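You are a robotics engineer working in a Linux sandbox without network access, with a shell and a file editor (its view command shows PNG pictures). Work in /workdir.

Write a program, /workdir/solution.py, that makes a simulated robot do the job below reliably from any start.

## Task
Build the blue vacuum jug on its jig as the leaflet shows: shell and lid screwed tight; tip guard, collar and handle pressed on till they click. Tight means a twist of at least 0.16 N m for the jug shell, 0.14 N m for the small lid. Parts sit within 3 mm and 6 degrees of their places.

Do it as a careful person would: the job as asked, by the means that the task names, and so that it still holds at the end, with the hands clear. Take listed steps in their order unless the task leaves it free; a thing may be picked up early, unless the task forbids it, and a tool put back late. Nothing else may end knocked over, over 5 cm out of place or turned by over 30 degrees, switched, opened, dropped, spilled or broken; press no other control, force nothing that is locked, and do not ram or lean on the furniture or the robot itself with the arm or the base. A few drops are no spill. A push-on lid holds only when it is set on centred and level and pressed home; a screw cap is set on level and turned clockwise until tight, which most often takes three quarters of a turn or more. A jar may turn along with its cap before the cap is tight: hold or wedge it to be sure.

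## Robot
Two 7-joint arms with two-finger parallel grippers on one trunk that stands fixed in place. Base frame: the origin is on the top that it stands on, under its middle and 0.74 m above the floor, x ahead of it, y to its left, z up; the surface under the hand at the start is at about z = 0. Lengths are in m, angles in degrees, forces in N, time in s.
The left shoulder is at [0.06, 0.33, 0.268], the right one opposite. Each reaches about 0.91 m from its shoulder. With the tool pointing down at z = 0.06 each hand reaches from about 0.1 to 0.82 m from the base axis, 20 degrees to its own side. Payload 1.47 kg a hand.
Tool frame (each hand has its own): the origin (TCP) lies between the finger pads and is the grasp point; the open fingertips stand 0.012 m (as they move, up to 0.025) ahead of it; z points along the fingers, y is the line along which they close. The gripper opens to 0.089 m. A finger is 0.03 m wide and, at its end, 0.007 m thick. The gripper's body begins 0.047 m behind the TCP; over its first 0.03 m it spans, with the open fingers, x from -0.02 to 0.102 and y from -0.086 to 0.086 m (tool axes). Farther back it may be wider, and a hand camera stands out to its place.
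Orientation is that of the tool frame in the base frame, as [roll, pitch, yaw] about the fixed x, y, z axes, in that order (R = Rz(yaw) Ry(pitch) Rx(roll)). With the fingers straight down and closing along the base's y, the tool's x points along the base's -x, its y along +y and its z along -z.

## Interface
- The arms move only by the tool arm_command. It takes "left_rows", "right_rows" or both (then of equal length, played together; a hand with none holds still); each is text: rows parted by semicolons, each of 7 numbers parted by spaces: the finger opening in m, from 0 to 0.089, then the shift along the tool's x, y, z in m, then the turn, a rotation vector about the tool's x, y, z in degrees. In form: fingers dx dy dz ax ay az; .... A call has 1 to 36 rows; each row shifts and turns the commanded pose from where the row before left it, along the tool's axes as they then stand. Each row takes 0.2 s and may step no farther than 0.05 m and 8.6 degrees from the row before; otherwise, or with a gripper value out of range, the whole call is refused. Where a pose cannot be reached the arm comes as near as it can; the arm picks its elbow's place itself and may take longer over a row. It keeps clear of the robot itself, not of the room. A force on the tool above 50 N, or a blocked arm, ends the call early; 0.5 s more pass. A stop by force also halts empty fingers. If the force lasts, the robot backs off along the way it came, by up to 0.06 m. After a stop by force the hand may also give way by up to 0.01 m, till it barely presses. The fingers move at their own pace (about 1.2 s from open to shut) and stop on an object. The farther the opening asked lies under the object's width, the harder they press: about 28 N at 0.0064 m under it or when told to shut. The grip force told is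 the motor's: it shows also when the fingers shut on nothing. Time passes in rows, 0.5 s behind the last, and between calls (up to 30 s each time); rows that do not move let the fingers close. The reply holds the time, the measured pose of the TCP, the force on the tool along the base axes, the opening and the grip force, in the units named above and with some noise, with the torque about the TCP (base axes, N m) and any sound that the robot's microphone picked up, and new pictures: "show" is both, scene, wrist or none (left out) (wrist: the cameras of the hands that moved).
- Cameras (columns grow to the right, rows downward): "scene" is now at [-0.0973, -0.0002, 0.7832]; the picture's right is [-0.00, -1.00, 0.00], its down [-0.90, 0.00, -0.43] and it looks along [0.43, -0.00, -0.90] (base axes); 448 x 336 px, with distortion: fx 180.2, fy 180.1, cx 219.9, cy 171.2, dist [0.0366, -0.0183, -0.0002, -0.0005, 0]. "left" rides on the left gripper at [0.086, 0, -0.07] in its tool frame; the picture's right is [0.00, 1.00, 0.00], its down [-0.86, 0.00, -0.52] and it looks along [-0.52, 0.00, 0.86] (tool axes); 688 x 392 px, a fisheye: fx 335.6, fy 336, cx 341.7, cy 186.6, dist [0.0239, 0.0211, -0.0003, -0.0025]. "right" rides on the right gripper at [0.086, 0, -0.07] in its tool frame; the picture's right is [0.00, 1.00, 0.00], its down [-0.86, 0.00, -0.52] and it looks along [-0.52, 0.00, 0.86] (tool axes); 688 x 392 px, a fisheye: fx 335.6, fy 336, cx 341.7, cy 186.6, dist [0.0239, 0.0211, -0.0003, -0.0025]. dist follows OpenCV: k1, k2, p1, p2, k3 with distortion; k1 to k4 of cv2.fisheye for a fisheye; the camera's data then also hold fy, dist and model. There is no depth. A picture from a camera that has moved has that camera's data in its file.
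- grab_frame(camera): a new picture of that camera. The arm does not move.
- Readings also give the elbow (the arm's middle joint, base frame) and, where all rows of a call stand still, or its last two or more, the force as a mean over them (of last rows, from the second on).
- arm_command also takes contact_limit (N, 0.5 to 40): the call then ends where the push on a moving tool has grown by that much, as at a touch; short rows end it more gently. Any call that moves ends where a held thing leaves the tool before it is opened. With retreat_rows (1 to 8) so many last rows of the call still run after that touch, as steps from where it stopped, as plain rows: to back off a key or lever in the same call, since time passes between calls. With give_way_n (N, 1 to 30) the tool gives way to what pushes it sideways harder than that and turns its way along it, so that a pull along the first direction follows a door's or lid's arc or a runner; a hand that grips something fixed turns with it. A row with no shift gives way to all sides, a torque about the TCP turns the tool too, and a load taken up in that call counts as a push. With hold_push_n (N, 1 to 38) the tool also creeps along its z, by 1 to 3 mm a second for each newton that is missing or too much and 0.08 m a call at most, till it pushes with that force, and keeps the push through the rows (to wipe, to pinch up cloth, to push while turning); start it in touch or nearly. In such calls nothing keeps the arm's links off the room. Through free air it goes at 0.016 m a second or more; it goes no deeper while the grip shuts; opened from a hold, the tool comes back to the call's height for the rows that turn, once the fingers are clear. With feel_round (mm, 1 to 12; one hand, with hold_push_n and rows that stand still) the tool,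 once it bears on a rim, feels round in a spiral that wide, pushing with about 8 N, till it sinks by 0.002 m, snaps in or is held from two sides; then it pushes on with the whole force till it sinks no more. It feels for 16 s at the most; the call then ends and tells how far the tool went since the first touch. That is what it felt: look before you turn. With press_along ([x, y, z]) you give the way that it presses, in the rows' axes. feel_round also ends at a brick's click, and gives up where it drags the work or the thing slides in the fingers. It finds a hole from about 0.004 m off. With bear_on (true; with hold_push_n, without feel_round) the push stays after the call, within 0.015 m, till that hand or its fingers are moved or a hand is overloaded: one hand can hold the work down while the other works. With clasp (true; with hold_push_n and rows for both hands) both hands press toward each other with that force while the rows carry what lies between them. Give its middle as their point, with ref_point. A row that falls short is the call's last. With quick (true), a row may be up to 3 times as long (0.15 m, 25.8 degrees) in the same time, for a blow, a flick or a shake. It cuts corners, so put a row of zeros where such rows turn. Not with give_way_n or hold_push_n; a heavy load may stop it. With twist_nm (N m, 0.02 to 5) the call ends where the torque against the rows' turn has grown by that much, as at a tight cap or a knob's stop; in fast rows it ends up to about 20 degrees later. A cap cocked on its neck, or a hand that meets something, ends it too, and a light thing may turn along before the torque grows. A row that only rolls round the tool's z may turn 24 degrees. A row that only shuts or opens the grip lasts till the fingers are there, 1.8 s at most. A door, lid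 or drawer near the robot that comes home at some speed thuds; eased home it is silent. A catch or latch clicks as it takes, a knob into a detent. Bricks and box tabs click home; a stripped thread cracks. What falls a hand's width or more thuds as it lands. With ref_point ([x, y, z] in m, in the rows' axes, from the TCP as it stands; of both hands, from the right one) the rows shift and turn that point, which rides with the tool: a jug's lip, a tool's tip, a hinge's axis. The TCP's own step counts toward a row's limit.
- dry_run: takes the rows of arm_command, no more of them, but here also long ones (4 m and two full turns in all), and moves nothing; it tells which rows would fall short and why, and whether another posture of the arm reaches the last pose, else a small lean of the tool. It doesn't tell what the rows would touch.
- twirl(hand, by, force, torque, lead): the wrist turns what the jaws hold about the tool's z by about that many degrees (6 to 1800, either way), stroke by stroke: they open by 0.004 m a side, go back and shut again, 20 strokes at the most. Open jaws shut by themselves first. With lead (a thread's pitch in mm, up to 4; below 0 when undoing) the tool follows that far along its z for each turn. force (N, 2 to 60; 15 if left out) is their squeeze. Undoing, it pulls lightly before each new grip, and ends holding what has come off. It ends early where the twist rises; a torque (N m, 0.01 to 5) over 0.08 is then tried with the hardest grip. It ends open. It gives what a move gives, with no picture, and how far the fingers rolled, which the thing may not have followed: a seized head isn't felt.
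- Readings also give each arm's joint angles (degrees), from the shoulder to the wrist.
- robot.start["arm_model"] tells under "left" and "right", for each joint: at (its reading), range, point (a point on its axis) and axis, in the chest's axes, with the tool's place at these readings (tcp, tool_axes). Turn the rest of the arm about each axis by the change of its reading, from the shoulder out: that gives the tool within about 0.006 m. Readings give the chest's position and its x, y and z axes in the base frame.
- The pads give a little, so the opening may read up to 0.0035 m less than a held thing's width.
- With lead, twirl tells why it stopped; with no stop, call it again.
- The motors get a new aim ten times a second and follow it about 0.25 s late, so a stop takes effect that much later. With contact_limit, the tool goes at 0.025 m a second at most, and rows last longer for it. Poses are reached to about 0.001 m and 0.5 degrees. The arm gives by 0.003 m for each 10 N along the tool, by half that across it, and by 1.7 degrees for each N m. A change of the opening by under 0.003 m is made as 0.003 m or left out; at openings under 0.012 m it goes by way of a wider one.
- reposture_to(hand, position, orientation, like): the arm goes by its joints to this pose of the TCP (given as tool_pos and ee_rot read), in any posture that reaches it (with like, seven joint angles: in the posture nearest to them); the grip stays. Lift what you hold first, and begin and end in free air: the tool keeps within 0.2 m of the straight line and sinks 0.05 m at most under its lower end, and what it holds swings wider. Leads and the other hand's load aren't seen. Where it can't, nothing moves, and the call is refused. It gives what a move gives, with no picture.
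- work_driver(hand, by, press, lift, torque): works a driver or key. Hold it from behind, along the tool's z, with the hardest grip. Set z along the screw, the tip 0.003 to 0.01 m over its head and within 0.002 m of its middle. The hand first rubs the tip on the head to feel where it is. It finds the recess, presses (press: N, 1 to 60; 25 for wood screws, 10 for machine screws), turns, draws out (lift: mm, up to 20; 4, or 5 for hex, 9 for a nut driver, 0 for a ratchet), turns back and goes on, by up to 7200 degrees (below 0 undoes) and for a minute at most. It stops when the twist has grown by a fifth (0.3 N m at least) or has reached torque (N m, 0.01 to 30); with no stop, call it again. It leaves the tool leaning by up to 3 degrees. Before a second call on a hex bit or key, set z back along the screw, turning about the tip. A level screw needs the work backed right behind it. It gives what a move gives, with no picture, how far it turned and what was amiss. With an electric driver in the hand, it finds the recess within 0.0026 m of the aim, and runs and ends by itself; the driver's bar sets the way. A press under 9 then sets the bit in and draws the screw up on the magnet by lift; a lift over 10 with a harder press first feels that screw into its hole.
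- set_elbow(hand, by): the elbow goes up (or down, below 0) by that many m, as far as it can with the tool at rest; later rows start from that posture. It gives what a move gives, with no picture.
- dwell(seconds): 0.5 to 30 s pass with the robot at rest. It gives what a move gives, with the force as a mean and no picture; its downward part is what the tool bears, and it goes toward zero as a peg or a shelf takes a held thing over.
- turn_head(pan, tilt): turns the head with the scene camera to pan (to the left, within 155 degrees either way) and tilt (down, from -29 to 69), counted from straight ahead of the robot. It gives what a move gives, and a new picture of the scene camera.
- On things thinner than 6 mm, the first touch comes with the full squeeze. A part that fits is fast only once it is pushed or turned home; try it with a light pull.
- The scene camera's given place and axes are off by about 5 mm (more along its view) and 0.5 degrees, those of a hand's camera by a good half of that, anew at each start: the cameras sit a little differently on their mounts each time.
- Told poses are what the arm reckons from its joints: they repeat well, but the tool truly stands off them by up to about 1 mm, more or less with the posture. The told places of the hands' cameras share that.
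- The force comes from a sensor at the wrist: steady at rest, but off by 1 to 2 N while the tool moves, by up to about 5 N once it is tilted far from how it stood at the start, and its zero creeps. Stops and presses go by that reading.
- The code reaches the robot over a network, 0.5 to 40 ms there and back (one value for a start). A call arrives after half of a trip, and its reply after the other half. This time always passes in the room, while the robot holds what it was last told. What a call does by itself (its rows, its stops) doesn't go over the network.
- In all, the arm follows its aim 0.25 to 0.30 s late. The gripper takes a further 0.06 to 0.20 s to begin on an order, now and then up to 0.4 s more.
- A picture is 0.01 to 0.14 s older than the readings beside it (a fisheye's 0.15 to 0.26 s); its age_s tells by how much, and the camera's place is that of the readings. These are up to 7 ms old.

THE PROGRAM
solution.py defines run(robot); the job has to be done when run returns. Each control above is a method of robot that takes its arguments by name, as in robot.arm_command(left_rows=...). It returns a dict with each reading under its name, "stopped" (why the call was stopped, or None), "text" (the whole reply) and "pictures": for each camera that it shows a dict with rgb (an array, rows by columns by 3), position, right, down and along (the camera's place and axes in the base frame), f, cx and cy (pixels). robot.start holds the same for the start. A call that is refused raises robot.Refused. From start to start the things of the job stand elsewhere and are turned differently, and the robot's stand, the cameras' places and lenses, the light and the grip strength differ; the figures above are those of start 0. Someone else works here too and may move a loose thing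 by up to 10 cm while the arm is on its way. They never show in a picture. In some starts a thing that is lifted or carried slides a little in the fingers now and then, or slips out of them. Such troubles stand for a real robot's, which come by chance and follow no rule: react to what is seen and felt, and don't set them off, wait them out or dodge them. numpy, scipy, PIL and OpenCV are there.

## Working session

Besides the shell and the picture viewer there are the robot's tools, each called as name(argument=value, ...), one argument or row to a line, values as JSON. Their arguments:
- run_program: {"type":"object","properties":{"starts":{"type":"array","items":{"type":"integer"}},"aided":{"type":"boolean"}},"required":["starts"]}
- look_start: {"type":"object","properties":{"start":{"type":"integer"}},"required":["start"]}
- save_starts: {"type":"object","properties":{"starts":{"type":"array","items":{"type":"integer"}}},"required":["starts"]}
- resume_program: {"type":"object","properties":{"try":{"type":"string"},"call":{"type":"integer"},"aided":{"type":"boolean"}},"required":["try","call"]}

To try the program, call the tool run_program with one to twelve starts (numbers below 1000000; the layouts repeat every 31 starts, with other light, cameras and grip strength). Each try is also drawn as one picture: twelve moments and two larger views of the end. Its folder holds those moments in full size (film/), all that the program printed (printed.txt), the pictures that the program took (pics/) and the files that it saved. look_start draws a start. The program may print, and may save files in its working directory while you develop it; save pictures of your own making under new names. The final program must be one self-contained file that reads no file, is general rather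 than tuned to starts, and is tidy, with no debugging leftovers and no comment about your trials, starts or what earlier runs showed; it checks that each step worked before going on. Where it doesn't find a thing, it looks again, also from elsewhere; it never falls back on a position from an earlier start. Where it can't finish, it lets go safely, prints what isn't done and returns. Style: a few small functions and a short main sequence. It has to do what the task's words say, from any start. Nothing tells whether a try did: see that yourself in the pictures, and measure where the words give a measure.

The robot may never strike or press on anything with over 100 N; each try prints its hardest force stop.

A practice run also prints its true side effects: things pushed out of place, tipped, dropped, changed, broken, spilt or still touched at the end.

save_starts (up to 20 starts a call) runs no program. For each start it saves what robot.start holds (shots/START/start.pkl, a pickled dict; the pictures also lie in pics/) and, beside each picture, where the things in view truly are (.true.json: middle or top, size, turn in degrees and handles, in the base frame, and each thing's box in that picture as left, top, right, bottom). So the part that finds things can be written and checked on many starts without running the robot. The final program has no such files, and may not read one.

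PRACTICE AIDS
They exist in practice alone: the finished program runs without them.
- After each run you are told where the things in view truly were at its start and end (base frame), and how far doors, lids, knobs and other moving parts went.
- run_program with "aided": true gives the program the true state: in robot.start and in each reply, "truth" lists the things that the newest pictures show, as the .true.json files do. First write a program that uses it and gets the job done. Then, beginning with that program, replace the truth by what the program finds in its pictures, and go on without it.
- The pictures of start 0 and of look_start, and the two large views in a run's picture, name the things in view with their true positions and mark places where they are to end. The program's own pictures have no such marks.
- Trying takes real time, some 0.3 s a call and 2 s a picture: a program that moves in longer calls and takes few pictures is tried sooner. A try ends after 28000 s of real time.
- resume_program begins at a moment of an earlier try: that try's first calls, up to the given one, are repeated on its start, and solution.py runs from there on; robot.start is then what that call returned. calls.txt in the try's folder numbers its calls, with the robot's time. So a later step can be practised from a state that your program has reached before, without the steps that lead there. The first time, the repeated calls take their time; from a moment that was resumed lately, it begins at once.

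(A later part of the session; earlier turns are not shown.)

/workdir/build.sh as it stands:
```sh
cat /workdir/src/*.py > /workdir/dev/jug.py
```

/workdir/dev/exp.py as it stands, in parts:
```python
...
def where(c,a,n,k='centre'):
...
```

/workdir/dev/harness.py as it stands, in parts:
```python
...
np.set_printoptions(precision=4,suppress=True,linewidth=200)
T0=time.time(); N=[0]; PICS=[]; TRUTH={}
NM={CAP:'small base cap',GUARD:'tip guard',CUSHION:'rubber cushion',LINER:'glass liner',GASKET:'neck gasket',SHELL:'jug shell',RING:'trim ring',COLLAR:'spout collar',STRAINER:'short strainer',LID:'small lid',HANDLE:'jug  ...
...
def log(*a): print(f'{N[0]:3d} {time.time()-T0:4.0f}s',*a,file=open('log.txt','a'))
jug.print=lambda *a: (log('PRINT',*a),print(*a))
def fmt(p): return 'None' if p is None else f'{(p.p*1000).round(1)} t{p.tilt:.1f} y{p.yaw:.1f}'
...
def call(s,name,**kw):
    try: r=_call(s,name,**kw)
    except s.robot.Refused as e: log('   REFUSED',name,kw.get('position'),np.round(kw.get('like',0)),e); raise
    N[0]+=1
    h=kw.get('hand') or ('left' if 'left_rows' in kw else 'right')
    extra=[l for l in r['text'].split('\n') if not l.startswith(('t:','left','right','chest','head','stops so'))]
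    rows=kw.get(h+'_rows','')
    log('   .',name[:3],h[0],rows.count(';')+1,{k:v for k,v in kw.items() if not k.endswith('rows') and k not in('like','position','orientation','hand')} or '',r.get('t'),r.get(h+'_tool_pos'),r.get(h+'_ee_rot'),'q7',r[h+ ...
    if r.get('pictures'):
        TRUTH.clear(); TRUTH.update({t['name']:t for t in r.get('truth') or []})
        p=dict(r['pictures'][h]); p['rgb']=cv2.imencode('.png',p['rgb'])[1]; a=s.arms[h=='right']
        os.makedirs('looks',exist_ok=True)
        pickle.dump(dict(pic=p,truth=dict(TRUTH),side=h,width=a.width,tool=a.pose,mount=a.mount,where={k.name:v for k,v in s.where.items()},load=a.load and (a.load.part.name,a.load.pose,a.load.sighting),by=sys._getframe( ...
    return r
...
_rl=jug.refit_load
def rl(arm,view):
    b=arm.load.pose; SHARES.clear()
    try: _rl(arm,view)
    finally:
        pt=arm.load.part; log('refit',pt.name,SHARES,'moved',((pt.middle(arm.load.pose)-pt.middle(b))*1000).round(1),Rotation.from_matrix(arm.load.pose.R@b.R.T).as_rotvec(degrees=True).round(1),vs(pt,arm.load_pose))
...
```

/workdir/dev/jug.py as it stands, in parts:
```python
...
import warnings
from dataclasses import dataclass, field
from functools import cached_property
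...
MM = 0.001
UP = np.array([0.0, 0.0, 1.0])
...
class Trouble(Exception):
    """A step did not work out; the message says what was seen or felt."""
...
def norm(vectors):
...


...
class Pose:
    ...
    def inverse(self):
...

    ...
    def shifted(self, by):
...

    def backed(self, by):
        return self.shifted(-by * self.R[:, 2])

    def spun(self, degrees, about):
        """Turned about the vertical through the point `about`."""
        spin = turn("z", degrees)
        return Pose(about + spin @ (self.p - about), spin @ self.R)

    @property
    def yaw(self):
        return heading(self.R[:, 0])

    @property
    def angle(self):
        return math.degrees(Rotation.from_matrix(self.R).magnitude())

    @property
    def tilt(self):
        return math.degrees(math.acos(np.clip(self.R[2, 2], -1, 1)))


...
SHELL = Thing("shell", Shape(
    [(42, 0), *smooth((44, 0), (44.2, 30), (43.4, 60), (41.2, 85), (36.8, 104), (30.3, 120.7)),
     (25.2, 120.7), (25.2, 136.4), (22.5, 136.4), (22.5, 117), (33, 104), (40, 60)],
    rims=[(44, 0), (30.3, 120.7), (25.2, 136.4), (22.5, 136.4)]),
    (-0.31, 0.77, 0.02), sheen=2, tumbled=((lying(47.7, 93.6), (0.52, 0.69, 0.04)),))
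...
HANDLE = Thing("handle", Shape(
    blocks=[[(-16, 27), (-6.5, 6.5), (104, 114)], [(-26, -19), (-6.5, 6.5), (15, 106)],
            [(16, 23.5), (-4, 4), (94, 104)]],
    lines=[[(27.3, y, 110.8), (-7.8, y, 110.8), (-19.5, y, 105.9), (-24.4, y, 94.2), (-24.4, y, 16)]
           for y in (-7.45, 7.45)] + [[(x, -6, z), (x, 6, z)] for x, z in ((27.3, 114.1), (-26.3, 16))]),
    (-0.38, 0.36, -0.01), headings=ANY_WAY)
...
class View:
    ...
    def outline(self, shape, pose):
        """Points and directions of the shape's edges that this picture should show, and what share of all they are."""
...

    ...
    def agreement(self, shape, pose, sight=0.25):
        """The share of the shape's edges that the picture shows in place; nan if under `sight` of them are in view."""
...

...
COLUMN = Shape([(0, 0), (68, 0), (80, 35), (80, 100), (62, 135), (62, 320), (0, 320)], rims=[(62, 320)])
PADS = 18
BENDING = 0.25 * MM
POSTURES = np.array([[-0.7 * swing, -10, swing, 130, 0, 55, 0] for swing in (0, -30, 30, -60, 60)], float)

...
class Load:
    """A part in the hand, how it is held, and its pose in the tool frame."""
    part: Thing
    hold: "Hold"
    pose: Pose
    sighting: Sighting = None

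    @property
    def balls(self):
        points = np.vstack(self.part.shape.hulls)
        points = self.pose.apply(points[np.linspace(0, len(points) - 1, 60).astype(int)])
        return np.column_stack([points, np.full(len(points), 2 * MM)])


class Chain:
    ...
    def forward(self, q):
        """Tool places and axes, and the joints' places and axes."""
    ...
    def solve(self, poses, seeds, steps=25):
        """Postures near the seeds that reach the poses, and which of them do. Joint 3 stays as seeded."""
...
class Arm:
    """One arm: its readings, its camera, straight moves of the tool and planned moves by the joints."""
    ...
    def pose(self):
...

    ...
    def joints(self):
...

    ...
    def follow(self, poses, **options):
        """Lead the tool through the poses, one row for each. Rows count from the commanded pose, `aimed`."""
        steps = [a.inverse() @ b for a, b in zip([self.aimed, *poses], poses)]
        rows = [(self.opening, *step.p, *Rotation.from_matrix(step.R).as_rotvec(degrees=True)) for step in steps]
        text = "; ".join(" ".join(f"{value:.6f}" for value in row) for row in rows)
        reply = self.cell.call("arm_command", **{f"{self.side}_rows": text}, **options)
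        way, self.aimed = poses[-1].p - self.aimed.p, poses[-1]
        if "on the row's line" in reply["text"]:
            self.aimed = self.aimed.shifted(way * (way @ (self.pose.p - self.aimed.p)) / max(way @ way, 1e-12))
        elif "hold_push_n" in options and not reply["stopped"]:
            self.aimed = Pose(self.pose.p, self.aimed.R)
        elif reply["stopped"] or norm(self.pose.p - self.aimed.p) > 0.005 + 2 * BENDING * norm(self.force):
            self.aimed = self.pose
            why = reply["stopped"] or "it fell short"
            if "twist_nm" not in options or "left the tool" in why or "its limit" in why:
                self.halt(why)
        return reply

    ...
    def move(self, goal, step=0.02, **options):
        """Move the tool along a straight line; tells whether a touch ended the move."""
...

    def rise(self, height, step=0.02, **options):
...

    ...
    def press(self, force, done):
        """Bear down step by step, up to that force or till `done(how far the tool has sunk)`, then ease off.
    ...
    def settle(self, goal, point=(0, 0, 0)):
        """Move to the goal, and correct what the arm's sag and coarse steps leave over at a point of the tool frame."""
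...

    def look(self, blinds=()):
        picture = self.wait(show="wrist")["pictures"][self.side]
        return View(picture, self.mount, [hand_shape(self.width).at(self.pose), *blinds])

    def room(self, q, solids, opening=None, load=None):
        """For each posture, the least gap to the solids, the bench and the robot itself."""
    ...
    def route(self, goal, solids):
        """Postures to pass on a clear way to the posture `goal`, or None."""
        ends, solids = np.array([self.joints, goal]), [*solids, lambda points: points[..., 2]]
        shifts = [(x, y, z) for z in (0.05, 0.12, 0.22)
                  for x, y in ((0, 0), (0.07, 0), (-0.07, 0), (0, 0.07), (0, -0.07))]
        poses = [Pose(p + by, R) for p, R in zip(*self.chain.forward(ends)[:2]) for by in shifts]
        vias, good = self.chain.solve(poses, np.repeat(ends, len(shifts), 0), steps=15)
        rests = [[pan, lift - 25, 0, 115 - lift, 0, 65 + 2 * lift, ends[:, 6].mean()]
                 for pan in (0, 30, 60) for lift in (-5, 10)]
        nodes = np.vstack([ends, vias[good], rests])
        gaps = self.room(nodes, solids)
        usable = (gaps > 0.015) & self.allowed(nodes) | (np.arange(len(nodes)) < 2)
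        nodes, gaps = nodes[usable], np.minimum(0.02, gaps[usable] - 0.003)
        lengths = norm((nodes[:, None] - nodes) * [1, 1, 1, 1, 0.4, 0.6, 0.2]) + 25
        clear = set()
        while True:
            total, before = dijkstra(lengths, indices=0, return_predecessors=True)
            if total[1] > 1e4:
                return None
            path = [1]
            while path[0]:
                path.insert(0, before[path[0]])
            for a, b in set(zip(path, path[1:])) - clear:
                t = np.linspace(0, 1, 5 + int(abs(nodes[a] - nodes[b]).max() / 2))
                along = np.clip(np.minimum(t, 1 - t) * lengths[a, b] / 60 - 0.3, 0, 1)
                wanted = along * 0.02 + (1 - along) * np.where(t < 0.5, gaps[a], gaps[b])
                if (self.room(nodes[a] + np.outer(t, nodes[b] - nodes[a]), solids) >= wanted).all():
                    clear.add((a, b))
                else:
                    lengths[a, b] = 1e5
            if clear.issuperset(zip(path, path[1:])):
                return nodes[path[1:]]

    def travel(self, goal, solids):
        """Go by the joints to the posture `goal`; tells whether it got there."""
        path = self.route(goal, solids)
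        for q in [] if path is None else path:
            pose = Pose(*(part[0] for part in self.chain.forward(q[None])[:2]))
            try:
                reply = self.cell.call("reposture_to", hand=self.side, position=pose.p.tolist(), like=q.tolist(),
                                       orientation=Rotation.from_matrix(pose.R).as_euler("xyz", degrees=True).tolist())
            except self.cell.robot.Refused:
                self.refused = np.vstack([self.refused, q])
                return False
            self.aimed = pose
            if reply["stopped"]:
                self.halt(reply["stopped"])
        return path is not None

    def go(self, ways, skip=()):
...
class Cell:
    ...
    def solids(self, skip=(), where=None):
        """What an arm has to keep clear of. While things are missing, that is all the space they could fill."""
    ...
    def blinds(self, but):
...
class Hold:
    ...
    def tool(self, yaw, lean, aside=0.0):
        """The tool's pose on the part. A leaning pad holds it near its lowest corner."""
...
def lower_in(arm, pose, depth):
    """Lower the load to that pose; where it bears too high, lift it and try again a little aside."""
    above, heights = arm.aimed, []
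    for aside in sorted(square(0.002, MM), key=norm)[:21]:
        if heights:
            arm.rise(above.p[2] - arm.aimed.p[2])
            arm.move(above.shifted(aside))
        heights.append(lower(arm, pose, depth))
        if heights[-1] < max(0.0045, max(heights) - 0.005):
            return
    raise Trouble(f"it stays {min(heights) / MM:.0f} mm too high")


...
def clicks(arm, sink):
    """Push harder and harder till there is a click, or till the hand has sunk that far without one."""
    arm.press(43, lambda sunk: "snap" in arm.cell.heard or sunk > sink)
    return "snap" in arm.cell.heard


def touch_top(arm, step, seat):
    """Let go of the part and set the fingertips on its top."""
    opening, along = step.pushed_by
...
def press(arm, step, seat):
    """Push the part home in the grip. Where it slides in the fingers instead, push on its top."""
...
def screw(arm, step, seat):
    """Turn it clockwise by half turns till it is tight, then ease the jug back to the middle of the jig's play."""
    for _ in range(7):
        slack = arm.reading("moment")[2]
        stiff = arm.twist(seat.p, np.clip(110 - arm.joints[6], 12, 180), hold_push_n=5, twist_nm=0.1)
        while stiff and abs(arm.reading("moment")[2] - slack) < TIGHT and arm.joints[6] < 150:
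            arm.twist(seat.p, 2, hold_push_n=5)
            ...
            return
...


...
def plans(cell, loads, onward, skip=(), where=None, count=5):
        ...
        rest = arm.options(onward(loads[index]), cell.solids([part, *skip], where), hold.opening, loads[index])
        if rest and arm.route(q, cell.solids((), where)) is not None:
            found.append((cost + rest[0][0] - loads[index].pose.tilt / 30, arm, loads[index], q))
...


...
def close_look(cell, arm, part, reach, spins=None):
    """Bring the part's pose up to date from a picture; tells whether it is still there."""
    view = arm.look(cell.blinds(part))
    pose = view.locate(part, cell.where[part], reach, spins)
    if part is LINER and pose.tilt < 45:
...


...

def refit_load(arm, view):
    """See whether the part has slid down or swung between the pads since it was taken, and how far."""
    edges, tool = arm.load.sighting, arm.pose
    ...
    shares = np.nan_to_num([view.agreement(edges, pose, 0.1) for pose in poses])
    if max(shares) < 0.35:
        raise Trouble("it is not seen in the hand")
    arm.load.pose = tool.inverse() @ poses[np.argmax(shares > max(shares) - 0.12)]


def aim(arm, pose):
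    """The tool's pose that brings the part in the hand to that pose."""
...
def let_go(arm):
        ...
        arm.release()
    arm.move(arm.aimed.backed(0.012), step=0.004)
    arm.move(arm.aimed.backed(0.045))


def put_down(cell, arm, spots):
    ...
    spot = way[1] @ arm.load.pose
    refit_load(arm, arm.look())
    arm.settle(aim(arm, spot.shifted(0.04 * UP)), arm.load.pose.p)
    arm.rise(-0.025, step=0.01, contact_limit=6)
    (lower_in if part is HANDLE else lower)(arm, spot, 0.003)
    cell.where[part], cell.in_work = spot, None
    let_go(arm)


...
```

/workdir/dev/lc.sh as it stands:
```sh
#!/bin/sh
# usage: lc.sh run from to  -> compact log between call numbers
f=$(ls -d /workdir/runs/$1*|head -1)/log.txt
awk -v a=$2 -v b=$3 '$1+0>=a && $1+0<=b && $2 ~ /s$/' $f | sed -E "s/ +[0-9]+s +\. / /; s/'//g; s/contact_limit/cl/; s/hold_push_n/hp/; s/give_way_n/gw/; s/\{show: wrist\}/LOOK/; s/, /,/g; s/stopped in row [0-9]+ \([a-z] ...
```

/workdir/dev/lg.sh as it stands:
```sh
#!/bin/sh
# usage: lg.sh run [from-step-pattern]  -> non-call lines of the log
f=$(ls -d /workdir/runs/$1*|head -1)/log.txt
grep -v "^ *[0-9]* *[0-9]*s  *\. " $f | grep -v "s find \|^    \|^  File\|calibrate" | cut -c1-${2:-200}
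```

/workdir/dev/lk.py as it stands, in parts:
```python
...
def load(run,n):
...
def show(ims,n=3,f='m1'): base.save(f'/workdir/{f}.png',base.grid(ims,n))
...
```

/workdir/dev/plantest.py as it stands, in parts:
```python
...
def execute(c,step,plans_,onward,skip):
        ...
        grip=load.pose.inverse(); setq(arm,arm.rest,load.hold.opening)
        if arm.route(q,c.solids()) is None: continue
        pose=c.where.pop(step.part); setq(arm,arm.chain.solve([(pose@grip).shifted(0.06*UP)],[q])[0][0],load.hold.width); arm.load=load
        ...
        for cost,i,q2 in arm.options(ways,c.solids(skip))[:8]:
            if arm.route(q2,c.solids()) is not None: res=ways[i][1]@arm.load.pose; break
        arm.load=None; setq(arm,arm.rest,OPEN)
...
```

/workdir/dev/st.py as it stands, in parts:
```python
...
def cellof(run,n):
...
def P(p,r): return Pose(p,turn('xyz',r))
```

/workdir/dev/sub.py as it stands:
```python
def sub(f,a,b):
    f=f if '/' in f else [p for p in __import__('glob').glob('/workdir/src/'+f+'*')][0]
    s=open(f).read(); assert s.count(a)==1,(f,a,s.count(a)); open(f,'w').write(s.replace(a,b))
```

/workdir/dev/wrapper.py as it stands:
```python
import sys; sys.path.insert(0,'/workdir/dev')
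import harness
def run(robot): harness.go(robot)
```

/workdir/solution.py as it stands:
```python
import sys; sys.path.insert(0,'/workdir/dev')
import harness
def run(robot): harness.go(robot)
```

```bash
cd /workdir; sh dev/lg.sh 055_start111 150 | head -16;  n=$(grep "PRINT shell: the left" runs/055_start111/log.txt | head -1 | awk '{print $1}'); sh dev/lc.sh 055_start111 $((n-16)) $((n+4)) 190; sh dev/lg.sh 055_start111 150 | grep "refit\|inspect\|lower\|STEP"
```

```text
 47  201s === STEP base cap
 47  205s take shell left lean 90 [  1.   7.   0. 128.   2.  65.  83.]
 51  212s close_look shell True [0.76] [391.7 180.5  48.2] t93.6 y-96.5 | err [0.4 1.1 0.9] truth t94 y-2.0
 55  217s close_look shell False [nan] [391.7 180.5  48.2] t93.6 y-96.5 | err [0.4 1.1 0.9] truth t94 y-2.0
 55  217s restage TROUBLE it is not between the fingers [nan]
 55  217s PRINT shell: it is not between the fingers
 64  240s take shell left lean 90 [  1.   7.   0. 128.   2.  65.  83.]
 68  247s close_look shell True [0.76] [391.9 180.7  48.2] t93.6 y-96.5 | err [0.6 1.3 0.9] truth t94 y-2.0
 72  252s close_look shell False [nan] [391.9 180.7  48.2] t93.6 y-96.5 | err [0.6 1.3 0.9] truth t94 y-2.0
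 72  252s restage TROUBLE it is not between the fingers [nan]
 72  252s PRINT shell: it is not between the fingers
 81  273s take shell left lean 90 [  1.   7.   0. 128.   2.  65.  83.]
 85  280s close_look shell True [0.76] [391.9 180.6  48.1] t93.6 y-96.5 | err [0.7 1.2 0.9] truth t94 y-2.0
 90  286s close_look shell False [nan] [391.9 180.6  48.1] t93.6 y-96.5 | err [0.7 1.2 0.9] truth t94 y-2.0
 90  286s restage TROUBLE it is not between the fingers [nan]
 90  286s PRINT shell: it is not between the fingers
376 arm l 12 703.5 [0.2796,0.1101,0.1985] [-179.5,0.3,-178.2] q175.6 F [0.0,0.2,0.2] M [-0.05,0.0,-0.01] w 0.06 0.0 
377 arm l 2 704.5 [0.2794,0.11,0.1743] [-179.5,0.2,-178.3] q175.3 F [0.0,0.5,0.1] M [-0.1,0.0,-0.01] w 0.06 0.1 
378 arm l 2 706.6 [0.2794,0.11,0.1743] [-179.5,0.3,-178.8] q174.8 F [0.0,0.5,0.4] M [-0.1,-0.02,-0.01] w 0.0508 27.2 
379 arm l 2 {hp: 5,twist_nm: 0.1} 707.6 [0.2797,0.1099,0.1742] [-179.5,0.3,169.3] q164.0 F [-1.7,2.3,7.4] M [-0.04,0.01,0.04] w 0.0508 27.0 
380 arm l 8 {hp: 1,gw: 1} 709.8 [0.2795,0.11,0.1742] [-179.5,0.3,169.3] q164.0 F [0.5,0.8,0.5] M [-0.12,-0.01,0.0] w 0.0508 26.8 
381 arm l 2 711.2 [0.2795,0.11,0.1742] [-179.5,0.3,169.3] q164.0 F [-0.2,0.7,0.1] M [-0.11,-0.02,0.0] w 0.06 0.0 
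382 arm l 2 712.2 [0.2795,0.1106,0.1982] [-179.5,0.3,169.3] q164.5 F [-0.1,0.7,-0.1] M [-0.13,-0.02,-0.01] w 0.06 0.1 
383 arm l 12 713.2 [0.2795,0.1106,0.1981] [-179.5,0.3,-178.5] q175.2 F [0.0,0.5,0.3] M [-0.09,0.0,-0.02] w 0.06 0.1 
384 arm l 5 714.8 [0.2795,0.1103,0.1741] [-179.4,0.6,152.3] q148.3 F [0.1,0.4,0.1] M [-0.08,0.01,0.0] w 0.06 0.0 
385 arm l 2 716.7 [0.2794,0.1102,0.1737] [-179.5,0.6,152.3] q148.4 F [-0.1,0.4,0.3] M [-0.06,0.0,0.0] w 0.0508 28.0 
386 arm l 2 {hp: 5,twist_nm: 0.1} 717.7 [0.2795,0.1102,0.1736] [-179.6,0.8,140.3] q137.6 F [-1.9,2.1,7.2] M [-0.13,0.17,0.02] w 0.0508 27.1 
387 arm l 8 {hp: 1,gw: 1} 719.9 [0.2791,0.111,0.1739] [-179.5,0.6,140.3] q137.6 F [0.4,-0.2,0.2] M [-0.03,-0.01,0.0] w 0.0508 27.2 
388 arm l 2 721.2 [0.2792,0.1108,0.1735] [-179.5,0.6,140.3] q137.6 F [0.0,0.4,0.1] M [-0.07,0.0,-0.02] w 0.06 0.0 
389 arm l 2 722.2 [0.2788,0.1111,0.1976] [-179.5,0.6,140.3] q138.3 F [0.2,0.4,-0.4] M [-0.08,0.03,-0.01] w 0.06 0.1 
390 arm l 12 723.4 [0.2795,0.1111,0.1975] [-179.5,0.4,-178.0] q175.7 F [0.0,0.4,-0.2] M [-0.07,-0.01,-0.02] w 0.06 0.1 
391 arm l 28 724.2 [0.2793,0.1111,0.1974] [-179.4,0.3,-178.2] q175.5 F [-0.1,0.4,-0.2] M [-0.07,-0.01,-0.02] w 0.06 0.1 
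392 dwe r 1 {seconds: 0.5} 725.2 [0.3299,-0.3601,0.3606] [180.0,-0.2,0.0] q-6.1 F [0.4,0.2,-0.3] M [-0.05,0.06,0.0] w 0.0192 0.1 
392 906s PRINT shell: the left hand did not get there (it fell short)
393 arm l 3 726.4 [0.279,0.1114,0.2097] [-179.4,0.3,-178.2] q175.7 F [0.1,0.3,-0.3] M [-0.06,0.02,-0.01] w 0.06 0.0 
394 arm l 3 727.6 [0.279,0.1121,0.2547] [-179.4,0.3,-178.2] q174.5 F [0.0,0.5,-0.2] M [-0.1,0.0,-0.02] w 0.06 0.0 
395 rep l 1 732.0 [0.3303,0.3601,0.3604] [-179.9,0.3,0.1] q-5.6 F [0.0,0.5,-0.1] M [-0.09,0.0,-0.01] w 0.06 0.1 
396 rep l 1 735.9 [0.2376,0.4804,0.3457] [-180.0,-30.8,-179.9] q152.5 F [-0.9,-0.1,-0.9] M [0.0,-0.06,-0.03] w 0.06 0.0 
 47  201s === STEP base cap
132  376s refit shell [0.08, 0.18, 0.78] moved [-0.   0.   5.4] [ 0.  -5.2  0. ] | err [ 1.4  0.2 -1.2] truth t5 y36.0
135  382s lower -1.1
155  420s refit strainer [0.76, 0.77, 0.77] moved [ 0. -0. -0.] [-0.  0. -0.] | err [ 0.6 -0.8  0.1] truth t0 y-114.0
159  429s lower -0.0
186  488s refit base cap [0.69, 0.76, 0.76] moved [ 0. -0. -0.] [ 0.  0. -0.] | err [ 0.5 -0.3 -0. ] truth t0 y-126.0
190  495s lower -0.1
212  528s refit base cap [0.65, 0.85, 0.85] moved [-0.3 -0.4  0.3] [0. 0. 0.] | err [-0.2  0.2 -0.2] truth t0 y-6.0
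214  531s lower -0.1
220  543s inspect base cap [0.76] [-0.2 -0.2  0.1] t0.1 y-0.0 | err [ 0.8 -0.3  0.1] truth t0 y-32.0
220  543s === STEP tip guard
236  577s refit tip guard [0.23, 0.63, 0.74] moved [-0.2  0.1 -1.3] [-0. -0.  0.] | err [1.  0.2 0.9] truth t0 y155.0
238  582s lower 1.4
263  617s inspect tip guard [0.84] [-0.1 -0.4 -0.6] t0.3 y0.0 | err [ 1.   0.4 -0.5] truth t0 y155.0
263  617s === STEP cushion
280  648s refit cushion [0.49, 0.78, 0.75] moved [-0.1 -0.5 -0.2] [ 0.  0. -0.] | err [0.5 0.5 0. ] truth t0 y-23.0
282  651s lower 0.3
284  667s lower -0.0
298  696s inspect cushion [0.89] [ 0.3 -0.2 -0.8] t0.2 y-0.0 | err [-0.  -0.6 -1. ] truth t0 y-22.0
298  696s === STEP liner
314  722s refit liner [0.71, 0.83, 0.82] moved [-0.4 -0.  -0.1] [ 0.1  0.  -0. ] | err [-0.7 -0.1  0.4] truth t0 y-150.0
316  726s lower 0.3
320  731s inspect liner [0.83] [-0.7 -0.5 -1.2] t0.2 y0.0 | err [-0.4  0.5 -1.3] truth t0 y-150.0
320  731s === STEP gasket
336  757s refit gasket [0.66, 0.72, 0.72] moved [-0.  0. -0.] [0. 0. 0.] | err [ 0.4 -0.8 -0.1] truth t1 y148.0
338  762s lower -0.4
342  769s inspect gasket [0.87] [ 0.3 -0.4  0.3] t0.3 y0.0 | err [-0.3 -0.3  0.3] truth t0 y147.0
342  769s === STEP shell
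358  799s refit shell [0.64, 0.78, 0.78] moved [-0.5  0.2  0.3] [ 0. -0.  0.] | err [-0.5 -0.7  0.3] truth t0 y-54.0
361  813s refit shell [0.61, 0.65, 0.65] moved [ 0. -0.  0.] [ 0. -0.  0.] | err [-0.5 -0.3 -0.3] truth t0 y-54.0
364  824s lower 0.0
```

```bash
cd /workdir; sh dev/lc.sh 055_start111 356 376 170; cd dev;  python -c "
from lk import *
V=load('055_start111',55); p=V.L['where']['shell']; pts,d,sh=V.outline(SHELL.shape,p); print(sh,len(pts))
V2=load('055_start112',66); V3=load('055_start112',59)
show([V.rgb,V3.rgb,V2.rgb,load('055_start111',132).rgb],2)"
```

```text
356 rep l 1 666.6 [0.2808,0.1093,0.3514] [179.9,0.1,-30.0] q14.2 F [0.0,0.7,-0.1] M [-0.11,-0.02,-0.01] w 0.0508 26.7 
357 arm l 3 {cl: 6} 668.2 [0.2809,0.1093,0.3269] [180.0,0.0,-30.0] q14.1 F [0.0,0.1,-0.1] M [-0.03,-0.01,-0.01] w 0.0508 27.5 
358 arm l 1 LOOK 669.0 [0.2809,0.1093,0.3266] [180.0,0.1,-30.0] q14.1 F [-0.2,0.3,-0.3] M [-0.05,-0.03,-0.01] w 0.0508 27.6 
358 799s refit shell [0.64,0.78,0.78] moved [-0.5 0.2 0.3] [ 0. -0. 0.] | err [-0.5 -0.7 0.3] truth t0 y-54.0
358 799s line_up [0.92] [279.8 110.2 24. ] t0.0 y89.9 shift [-0.9 0.7 0. ]
359 arm l 1 670.2 [0.2799,0.1102,0.3188] [180.0,0.0,-30.0] q14.1 F [-0.3,0.5,-0.5] M [-0.1,-0.04,0.0] w 0.0508 27.0 
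360 arm l 14 {cl: 6} 676.1 [0.2799,0.1107,0.1867] [180.0,0.1,-30.0] q13.7 F [0.0,0.2,-0.5] M [-0.06,-0.01,-0.01] w 0.0508 28.1 
361 arm l 1 LOOK 676.9 [0.2799,0.1107,0.187] [180.0,0.1,-30.0] q13.7 F [-0.1,0.4,-0.5] M [-0.08,-0.03,-0.01] w 0.0508 27.5 
361 813s refit shell [0.61,0.65,0.65] moved [ 0. -0. 0.] [ 0. -0. 0.] | err [-0.5 -0.3 -0.3] truth t0 y-54.0
361 813s line_up [0.95] [279.6 109.8 24. ] t0.0 y89.9 shift [-0.2 -0.4 0. ]
362 arm l 1 678.1 [0.2802,0.1098,0.1786] [180.0,0.1,-30.0] q13.7 F [0.1,0.4,-0.6] M [-0.07,-0.01,0.0] w 0.0508 27.4 
363 arm l 1 678.9 [0.2798,0.1095,0.1802] [180.0,0.1,-30.0] q13.7 F [0.0,0.1,-0.4] M [-0.05,0.0,-0.02] w 0.0508 27.2 
364 arm l 4 {cl: 4} 680.1 [0.2805,0.1093,0.1755] [180.0,0.0,-30.0] q13.7 F [0.3,0.7,0.4] M [-0.11,-0.05,-0.01] w 0.0508 27.0 ["TOUCH
364 824s lower 0.0
365 arm l 17 {hp: 5,twist_nm: 0.1} 684.5 [0.2801,0.1094,0.1744] [179.8,-0.1,-126.4] q-75.1 F [-1.8,1.4,5.1] M [-0.03,-0.02,0.02] w 0.0508 27.2 
366 arm l 8 {hp: 1,gw: 1} 686.7 [0.2796,0.11,0.1747] [-179.9,-0.2,-126.3] q-75.1 F [-1.2,0.9,1.1] M [0.09,0.14,-0.01] w 0.0508 27.3 
367 arm l 2 687.9 [0.2796,0.1101,0.1747] [-179.6,-0.6,-126.3] q-75.3 F [-0.1,0.2,0.1] M [-0.04,-0.01,-0.02] w 0.06 0.1 
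368 arm l 2 688.9 [0.2794,0.1099,0.1993] [-179.6,-0.3,-126.4] q-75.0 F [0.0,0.2,-0.1] M [-0.06,0.0,-0.01] w 0.06 0.1 
369 arm l 12 691.9 [0.2798,0.1096,0.199] [179.3,0.4,53.7] q87.2 F [0.0,0.3,0.2] M [-0.07,0.0,-0.01] w 0.06 0.0 
370 arm l 2 692.9 [0.2792,0.11,0.175] [179.4,0.4,53.5] q87.0 F [-0.2,0.4,0.1] M [-0.08,-0.03,-0.01] w 0.06 0.1 
371 arm l 2 694.8 [0.2794,0.1098,0.1752] [179.4,0.4,53.5] q87.0 F [0.4,-0.1,0.3] M [-0.03,-0.01,0.0] w 0.0508 27.4 
372 arm l 4 {hp: 5,twist_nm: 0.1} 696.2 [0.2798,0.1095,0.1748] [179.6,0.1,30.6] q66.4 F [-2.3,1.6,4.5] M [-0.03,0.0,0.03] w 0.0508 27.4 
373 arm l 8 {hp: 1,gw: 1} 698.4 [0.2794,0.1097,0.1748] [179.5,0.1,30.5] q66.3 F [0.6,-0.5,0.7] M [-0.07,-0.05,-0.02] w 0.0508 27.4 
374 arm l 2 699.8 [0.2794,0.1097,0.1747] [179.5,0.1,30.5] q66.3 F [-0.1,0.4,0.0] M [-0.07,-0.02,0.0] w 0.06 0.0 
375 arm l 2 700.7 [0.2791,0.11,0.1986] [179.4,0.0,30.5] q66.3 F [-0.2,0.3,-0.1] M [-0.07,-0.03,-0.02] w 0.06 0.1 
376 arm l 12 703.5 [0.2796,0.1101,0.1985] [-179.5,0.3,-178.2] q175.6 F [0.0,0.2,0.2] M [-0.05,0.0,-0.01] w 0.06 0.0 
0.5356037151702786 173
```

View /workdir/m1.png

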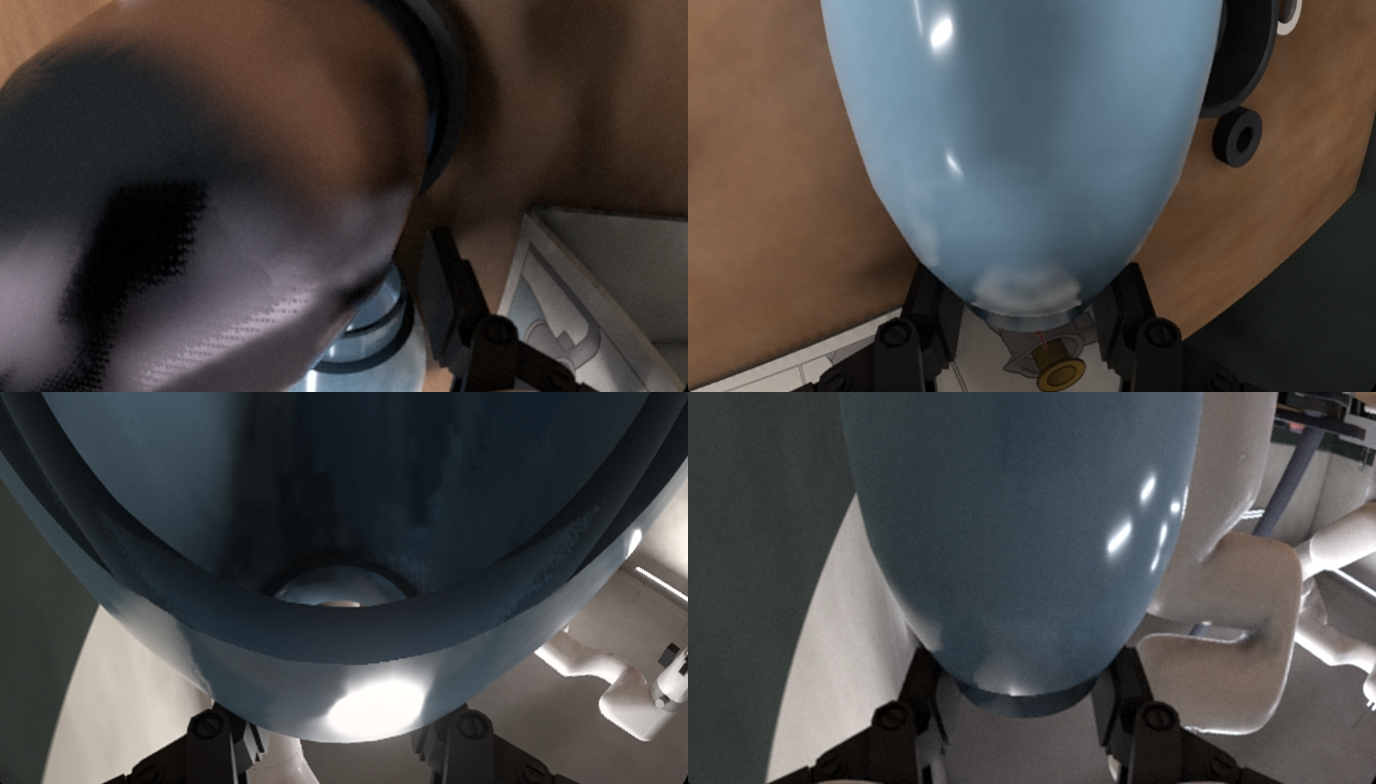

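```bash
cd /workdir/dev; python -c "
from st import *
c=cellof('055_start112',49); a=c.arms[0]
q0=a.chain.solve([P([0.4694,0.0728,0.1093],[160.0,-3.4,163.9])],[[41,22,0,109,-19,63,-145]])[0][0]
S=P([0.352,0.2669,0.1366],[160.0,48.8,-64.9])
for g in ([-9,24,0,112,15,133,11],[-9,30,0,112,14,127,9]):
    t=np.linspace(0.4,1,13); qs=q0+np.outer(t,g-q0); p,R=a.chain.forward(qs)[:2]
    for k in range(13): print(t[k].round(2),(norm(p[k]-S.p)*1000).round(),round((S.inverse()@Pose(p[k],R[k])).angle,1),end=' | ')
    print()
"; grep -h " rep " ../runs/05[2-5]*/log.txt | grep "stop\|left the" | cut -c1-260
```

```text
0.4 55.0 54.3 | 0.45 37.0 46.0 | 0.5 20.0 39.0 | 0.55 3.0 33.9 | 0.6 14.0 31.5 | 0.65 29.0 32.2 | 0.7 45.0 35.7 | 0.75 60.0 41.0 | 0.8 75.0 47.5 | 0.85 89.0 54.5 | 0.9 104.0 61.7 | 0.95 119.0 68.8 | 1.0 133.0 75.9 | 
0.4 68.0 55.3 | 0.45 53.0 47.0 | 0.5 40.0 39.8 | 0.55 30.0 34.4 | 0.6 25.0 31.7 | 0.65 27.0 32.1 | 0.7 34.0 35.3 | 0.75 43.0 40.5 | 0.8 53.0 46.9 | 0.85 63.0 54.0 | 0.9 74.0 61.3 | 0.95 84.0 68.6 | 1.0 95.0 75.9 | 
120  309s    . rep r 1  273.0 [0.4367, -0.3038, 0.2062] [179.7, 35.1, -0.6] q7 2.9 F [1.1, -3.6, 0.6] M [0.18, -0.02, -0.16] w 0.052 0.1 ['heard: thud', 'stopped (right hand): the held thing left the tool; the commanded pose is now the measured one']
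 62  239s    . rep l 1  178.2 [0.352, 0.2669, 0.1366] [160.0, 48.8, -64.9] q7 -28.2 F [0.8, -0.5, 1.5] M [-0.14, -0.17, 0.02] w 0.0504 16.7 ['stopped (left hand): the force on the tool passed its limit at 50 N (the readings are from after the stop); the comman
```

```bash
cd /workdir/dev; python -c "
from st import *
from scipy.spatial.transform import Slerp
c=cellof('055_start112',49); a=c.arms[0]
q0=a.chain.solve([P([0.4694,0.0728,0.1093],[160.0,-3.4,163.9])],[[41,22,0,109,-19,63,-145]])[0][0]
S=P([0.352,0.2669,0.1366],[160.0,48.8,-64.9])
g=np.array([-9,24,0,112,15,133,11])
t=np.linspace(0,1,11); qs=q0+np.outer(t,g-q0); p,R=a.chain.forward(qs)[:2]
sl=Slerp([0,1],Rotation.from_matrix(R[[0,-1]]))(t).as_matrix()
for k in range(11): print(t[k].round(2),Rotation.from_matrix(R[k]).as_euler('xyz',degrees=True).round(),Rotation.from_matrix(sl[k]).as_euler('xyz',degrees=True).round(),round(Pose(R=S.R.T@sl[k]).angle))
# which goals would put the stop posture on a straight joint line
qs=np.array([22.9006,16.4927,0.,118.2998,-12.7122,95.6877,-28.1311])
for f in (1.1,1.2,1.35,1.5,1.75,2):
    g=q0+(qs-q0)*f; p,R=a.chain.forward(g[None])[:2]; print(f,g.round(),p[0],Rotation.from_matrix(R[0]).as_euler('xyz',degrees=True).round(),Pose(R=R[0]).tilt)
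"
```

```text
0.0 [160.  -3. 164.] [160.  -3. 164.] 136
0.1 [ 156.   -4. -173.] [172.  -0. 152.] 152
0.2 [ 150.   -3. -150.] [-177.    5.  141.] 167
0.3 [ 144.    1. -128.] [-167.   12.  131.] 178
0.4 [ 137.    9. -109.] [-158.   21.  122.] 163
0.5 [132.  19. -92.] [-150.   31.  114.] 147
0.6 [128.  31. -77.] [-142.   42.  107.] 132
0.7 [125.  45. -65.] [-136.   53.  100.] 117
0.8 [123.  60. -54.] [-129.   65.   94.] 103
0.9 [122.  75. -45.] [-122.   77.   89.] 89
1.0 [-90.  89. 110.] [-90.  89. 110.] 76
1.1 [ 21.  16.   0. 119. -12.  99. -16.] [0.3374 0.279  0.1449] [171.  55. -46.] 124.65843748549797
1.2 [ 20.  16.   0. 119. -11. 103.  -5.] [0.3229 0.2898 0.1541] [-172.   59.  -23.] 121.04820848924217
1.35 [ 17.  16.   0. 120. -10. 108.  13.] [0.3017 0.3035 0.1695] [-143.   57.   14.] 115.58933428649897
1.5 [ 15.  15.   0. 121.  -9. 113.  31.] [0.2815 0.3145 0.1866] [-121.   48.   42.] 110.0874946297732
1.75 [ 11.  15.   0. 123.  -8. 122.  60.] [0.2512 0.3275 0.2187] [-102.   24.   68.] 100.84294407697998
2 [  7.  14.   0. 124.  -6. 130.  90.] [0.2266 0.3352 0.2543] [-92.  -4.  79.] 91.52649926716744
```

```bash
cd /workdir/dev && cat > /tmp/e4.py <<'EOF'
import sys,re; sys.path.insert(0,'/workdir/dev')
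from sub import sub
sub('1','from dataclasses import dataclass, field','from dataclasses import dataclass, field, replace')
sub('4','> 0.005 + 2 * BENDING * norm(self.force):','> 0.005 + MM * norm(self.force):')
sub('4','''    """A part in the hand, how it is held, and its pose in the tool frame."""''','''    """A part in the hand, how it is held, its pose in the tool frame, and how far it may swing (radians)."""''')
sub('4','''    sighting: Sighting = None
''','''    sighting: Sighting = None
    swing: float = 0.0
''')
sub('4','np.column_stack([points, np.full(len(points), 2 * MM)])','np.column_stack([points, 2 * MM + self.swing * norm(points)])')
sub('4','''    @property
    def width(self):''','''    @property
    def wound(self):
        """How far the wrist is turned clockwise from the middle of its range."""
        return -self.outward * self.joints[6]

    @property
    def width(self):''')
sub('4','''        gaps = self.room(nodes, solids)
''','''        load = self.load and replace(self.load, swing=0.2)
        gaps = self.room(nodes, solids, load=load)
''')
sub('4','''(self.room(nodes[a] + np.outer(t, nodes[b] - nodes[a]), solids) >= wanted).all():''','''(self.room(nodes[a] + np.outer(t, nodes[b] - nodes[a]), solids, load=load) >= wanted).all():''')
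sub('4','''        """Postures to pass on a clear way to the posture `goal`, or None."""''','''        """The postures, from the present one on, of a clear way to the posture `goal`; empty if there is none."""''')
sub('4','''            if total[1] > 1e4:
                return None''','''            if total[1] > 1e4:
                return []''')
sub('4','return nodes[path[1:]]','return list(nodes[path])')
sub('4','''        """Go by the joints to the posture `goal`; tells whether it got there."""
        path = self.route(goal, solids)
        for q in [] if path is None else path:
''','''        """Go by the joints to the posture `goal`, in legs too short to stray far; tells whether it got there."""
        path = self.route(goal, solids)
        legs = [np.linspace(a, b, 2 + int(abs((b - a) / LONGEST_LEG).max()))[1:] for a, b in zip(path, path[1:])]
        for q in itertools.chain(*legs):
''')
sub('4','        return path is not None\n','        return bool(path)\n')
sub('4','PADS = 18\n','PADS = 18\nLONGEST_LEG = np.array([50, 50, 50, 50, 30, 30, 70])\n')
sub('6','arm.route(q, cell.solids((), where)) is not None:','arm.route(q, cell.solids((), where)):')
sub('4','''    def look(self, blinds=()):''','''    def withdraw(self):
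        """Draw the hand back along its fingers, or upward where there is no room behind it."""
        goals = [self.aimed.backed(back).shifted(up * UP) for back, up in ((0.057, 0), (0.04, 0.04), (0, 0.057))]
        q, good = self.chain.solve(goals, [self.joints] * 3)
        goal = goals[np.argmax(np.minimum(self.room(q, self.cell.solids([self.cell.in_work])), 0.002) + good)]
        self.move(self.aimed.shifted(0.2 * (goal.p - self.aimed.p)), step=0.004)
        self.move(goal)

    def look(self, blinds=()):''')
sub('7','''    arm.move(arm.aimed.backed(0.012), step=0.004)
    arm.move(arm.aimed.backed(0.045))
''','''    arm.withdraw()
''')
sub('6','''    arm.press(43, lambda sunk: "snap" in arm.cell.heard or sunk > sink)
''','''    try:
        arm.press(43, lambda sunk: "snap" in arm.cell.heard or sunk > sink)
    except Trouble:
        if "snap" not in arm.cell.heard:  # the jolt of a click may trip the force stop
            raise
''')
sub('6','np.clip(110 - arm.joints[6], 12, 180)','np.clip(110 - arm.wound, 12, 180)')
sub('6','and arm.joints[6] < 150:','and arm.wound < 150:')
sub('7','''    """Bring the part's pose up to date from a picture; tells whether it is still there."""
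    view = arm.look(cell.blinds(part))
''','''    """Bring the part's pose up to date from a picture, if it is in sight; tells whether it may still be there."""
    view = arm.look(cell.blinds(part))
    if math.isnan(view.agreement(part.shape, cell.where[part])):
        return True
''')
sub('7','''    if max(shares) < 0.35:
        raise Trouble("it is not seen in the hand")
    arm.load.pose = tool.inverse() @ poses[np.argmax(shares > max(shares) - 0.12)]
''','''    if max(shares) > 0.35:
        arm.load.pose = tool.inverse() @ poses[np.argmax(shares > max(shares) - 0.12)]
    return max(shares) > 0.35
''')
sub('7','''    """See whether the part has slid down or swung between the pads since it was taken, and how far."""''','''    """See how far the part has slid down or swung between the pads since it was taken; tells whether it is seen."""''')
sub('7','''    refit_load(arm, arm.look())
    arm.settle(aim(arm, spot.shifted(0.04 * UP)), arm.load.pose.p)
    arm.rise(-0.025, step=0.01, contact_limit=6)
    (lower_in if part is HANDLE else lower)(arm, spot, 0.003)
    cell.where[part], cell.in_work = spot, None
    let_go(arm)
''','''    true = refit_load(arm, arm.look()) and (spot.inverse() @ arm.load_pose).angle < 8
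    arm.settle(aim(arm, Pose(spot.p + 0.04 * UP, (spot if true else arm.load_pose).R)), arm.load.pose.p)
    arm.rise(-0.025, step=0.01, contact_limit=6)
    height = (lower_in if part is HANDLE and true else lower)(arm, spot, 0.003 if true else 0.02)
    let_go(arm)
    cell.where[part] = spot
    if not true or height > 0.005:
        raise Trouble("it was set down askew")
    cell.in_work = None
''')
sub('6','''            return
    raise Trouble(f"it stays''','''            return heights[-1]
    raise Trouble(f"it stays''')
sub('7','''    refit_load(arm, view)
    view.blinds''','''    if not refit_load(arm, view) or (Pose(R=seat.R.T) @ arm.load_pose).angle > 10:
        raise Trouble("it does not sit in the fingers as it did")
    view.blinds''')
s=open('/workdir/dev/harness.py').read()
s=s.replace("try: _rl(arm,view)","try: return _rl(arm,view)")
s=s.replace("jug.print=lambda *a: (log('PRINT',*a),print(*a))","""TROUBLES=[]
def _print(*a):
    log('PRINT',*a); print(*a)
    if 'moving' not in a[0] and 'giving' not in a[0] and ':' in a[0]: TROUBLES.append(a[0])
    if 'not found' in a[0] or TROUBLES.count(a[0])>=3 or len(TROUBLES)>8: raise SystemError('dev abort')
jug.print=_print""")
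s=s.replace("h=kw.get('hand') or ('left' if 'left_rows' in kw else 'right')","h=HAND[0]=kw.get('hand') or ('left' if 'left_rows' in kw else 'right' if 'right_rows' in kw else HAND[0])").replace("T0=time.time();","HAND=['left']; T0=time.time();")
open('/workdir/dev/harness.py','w').write(s)
s=open('/workdir/dev/plantest.py').read()
s=s.replace("if arm.route(q,c.solids()) is None:","if not arm.route(q,c.solids()):").replace("if arm.route(q2,c.solids()) is not None:","if arm.route(q2,c.solids()):")
open('/workdir/dev/plantest.py','w').write(s)
EOF
python /tmp/e4.py; cd ..; sh build.sh
cp dev/wrapper.py solution.py; cd dev; timeout 500 python plantest.py "[19,22,15,30,3]"
```

```text
19: [shell>r90]lll(l45)lrlrrll  18 s
22: [shell>l90L]l[shell>l90]rl(l20)lrllrrr  21 s
15: [shell>r90][base cap>l35]llr(l45)lrrlrlr  21 s
30: [liner>l90L][shell>r90][strainer>r35][lid>l20]llr(l90)lrrlrrl  25 s
3: [cushion>l35][shell>r90][base cap>l35]lrl(l45)lrrr[noroute]llr  24 s
```

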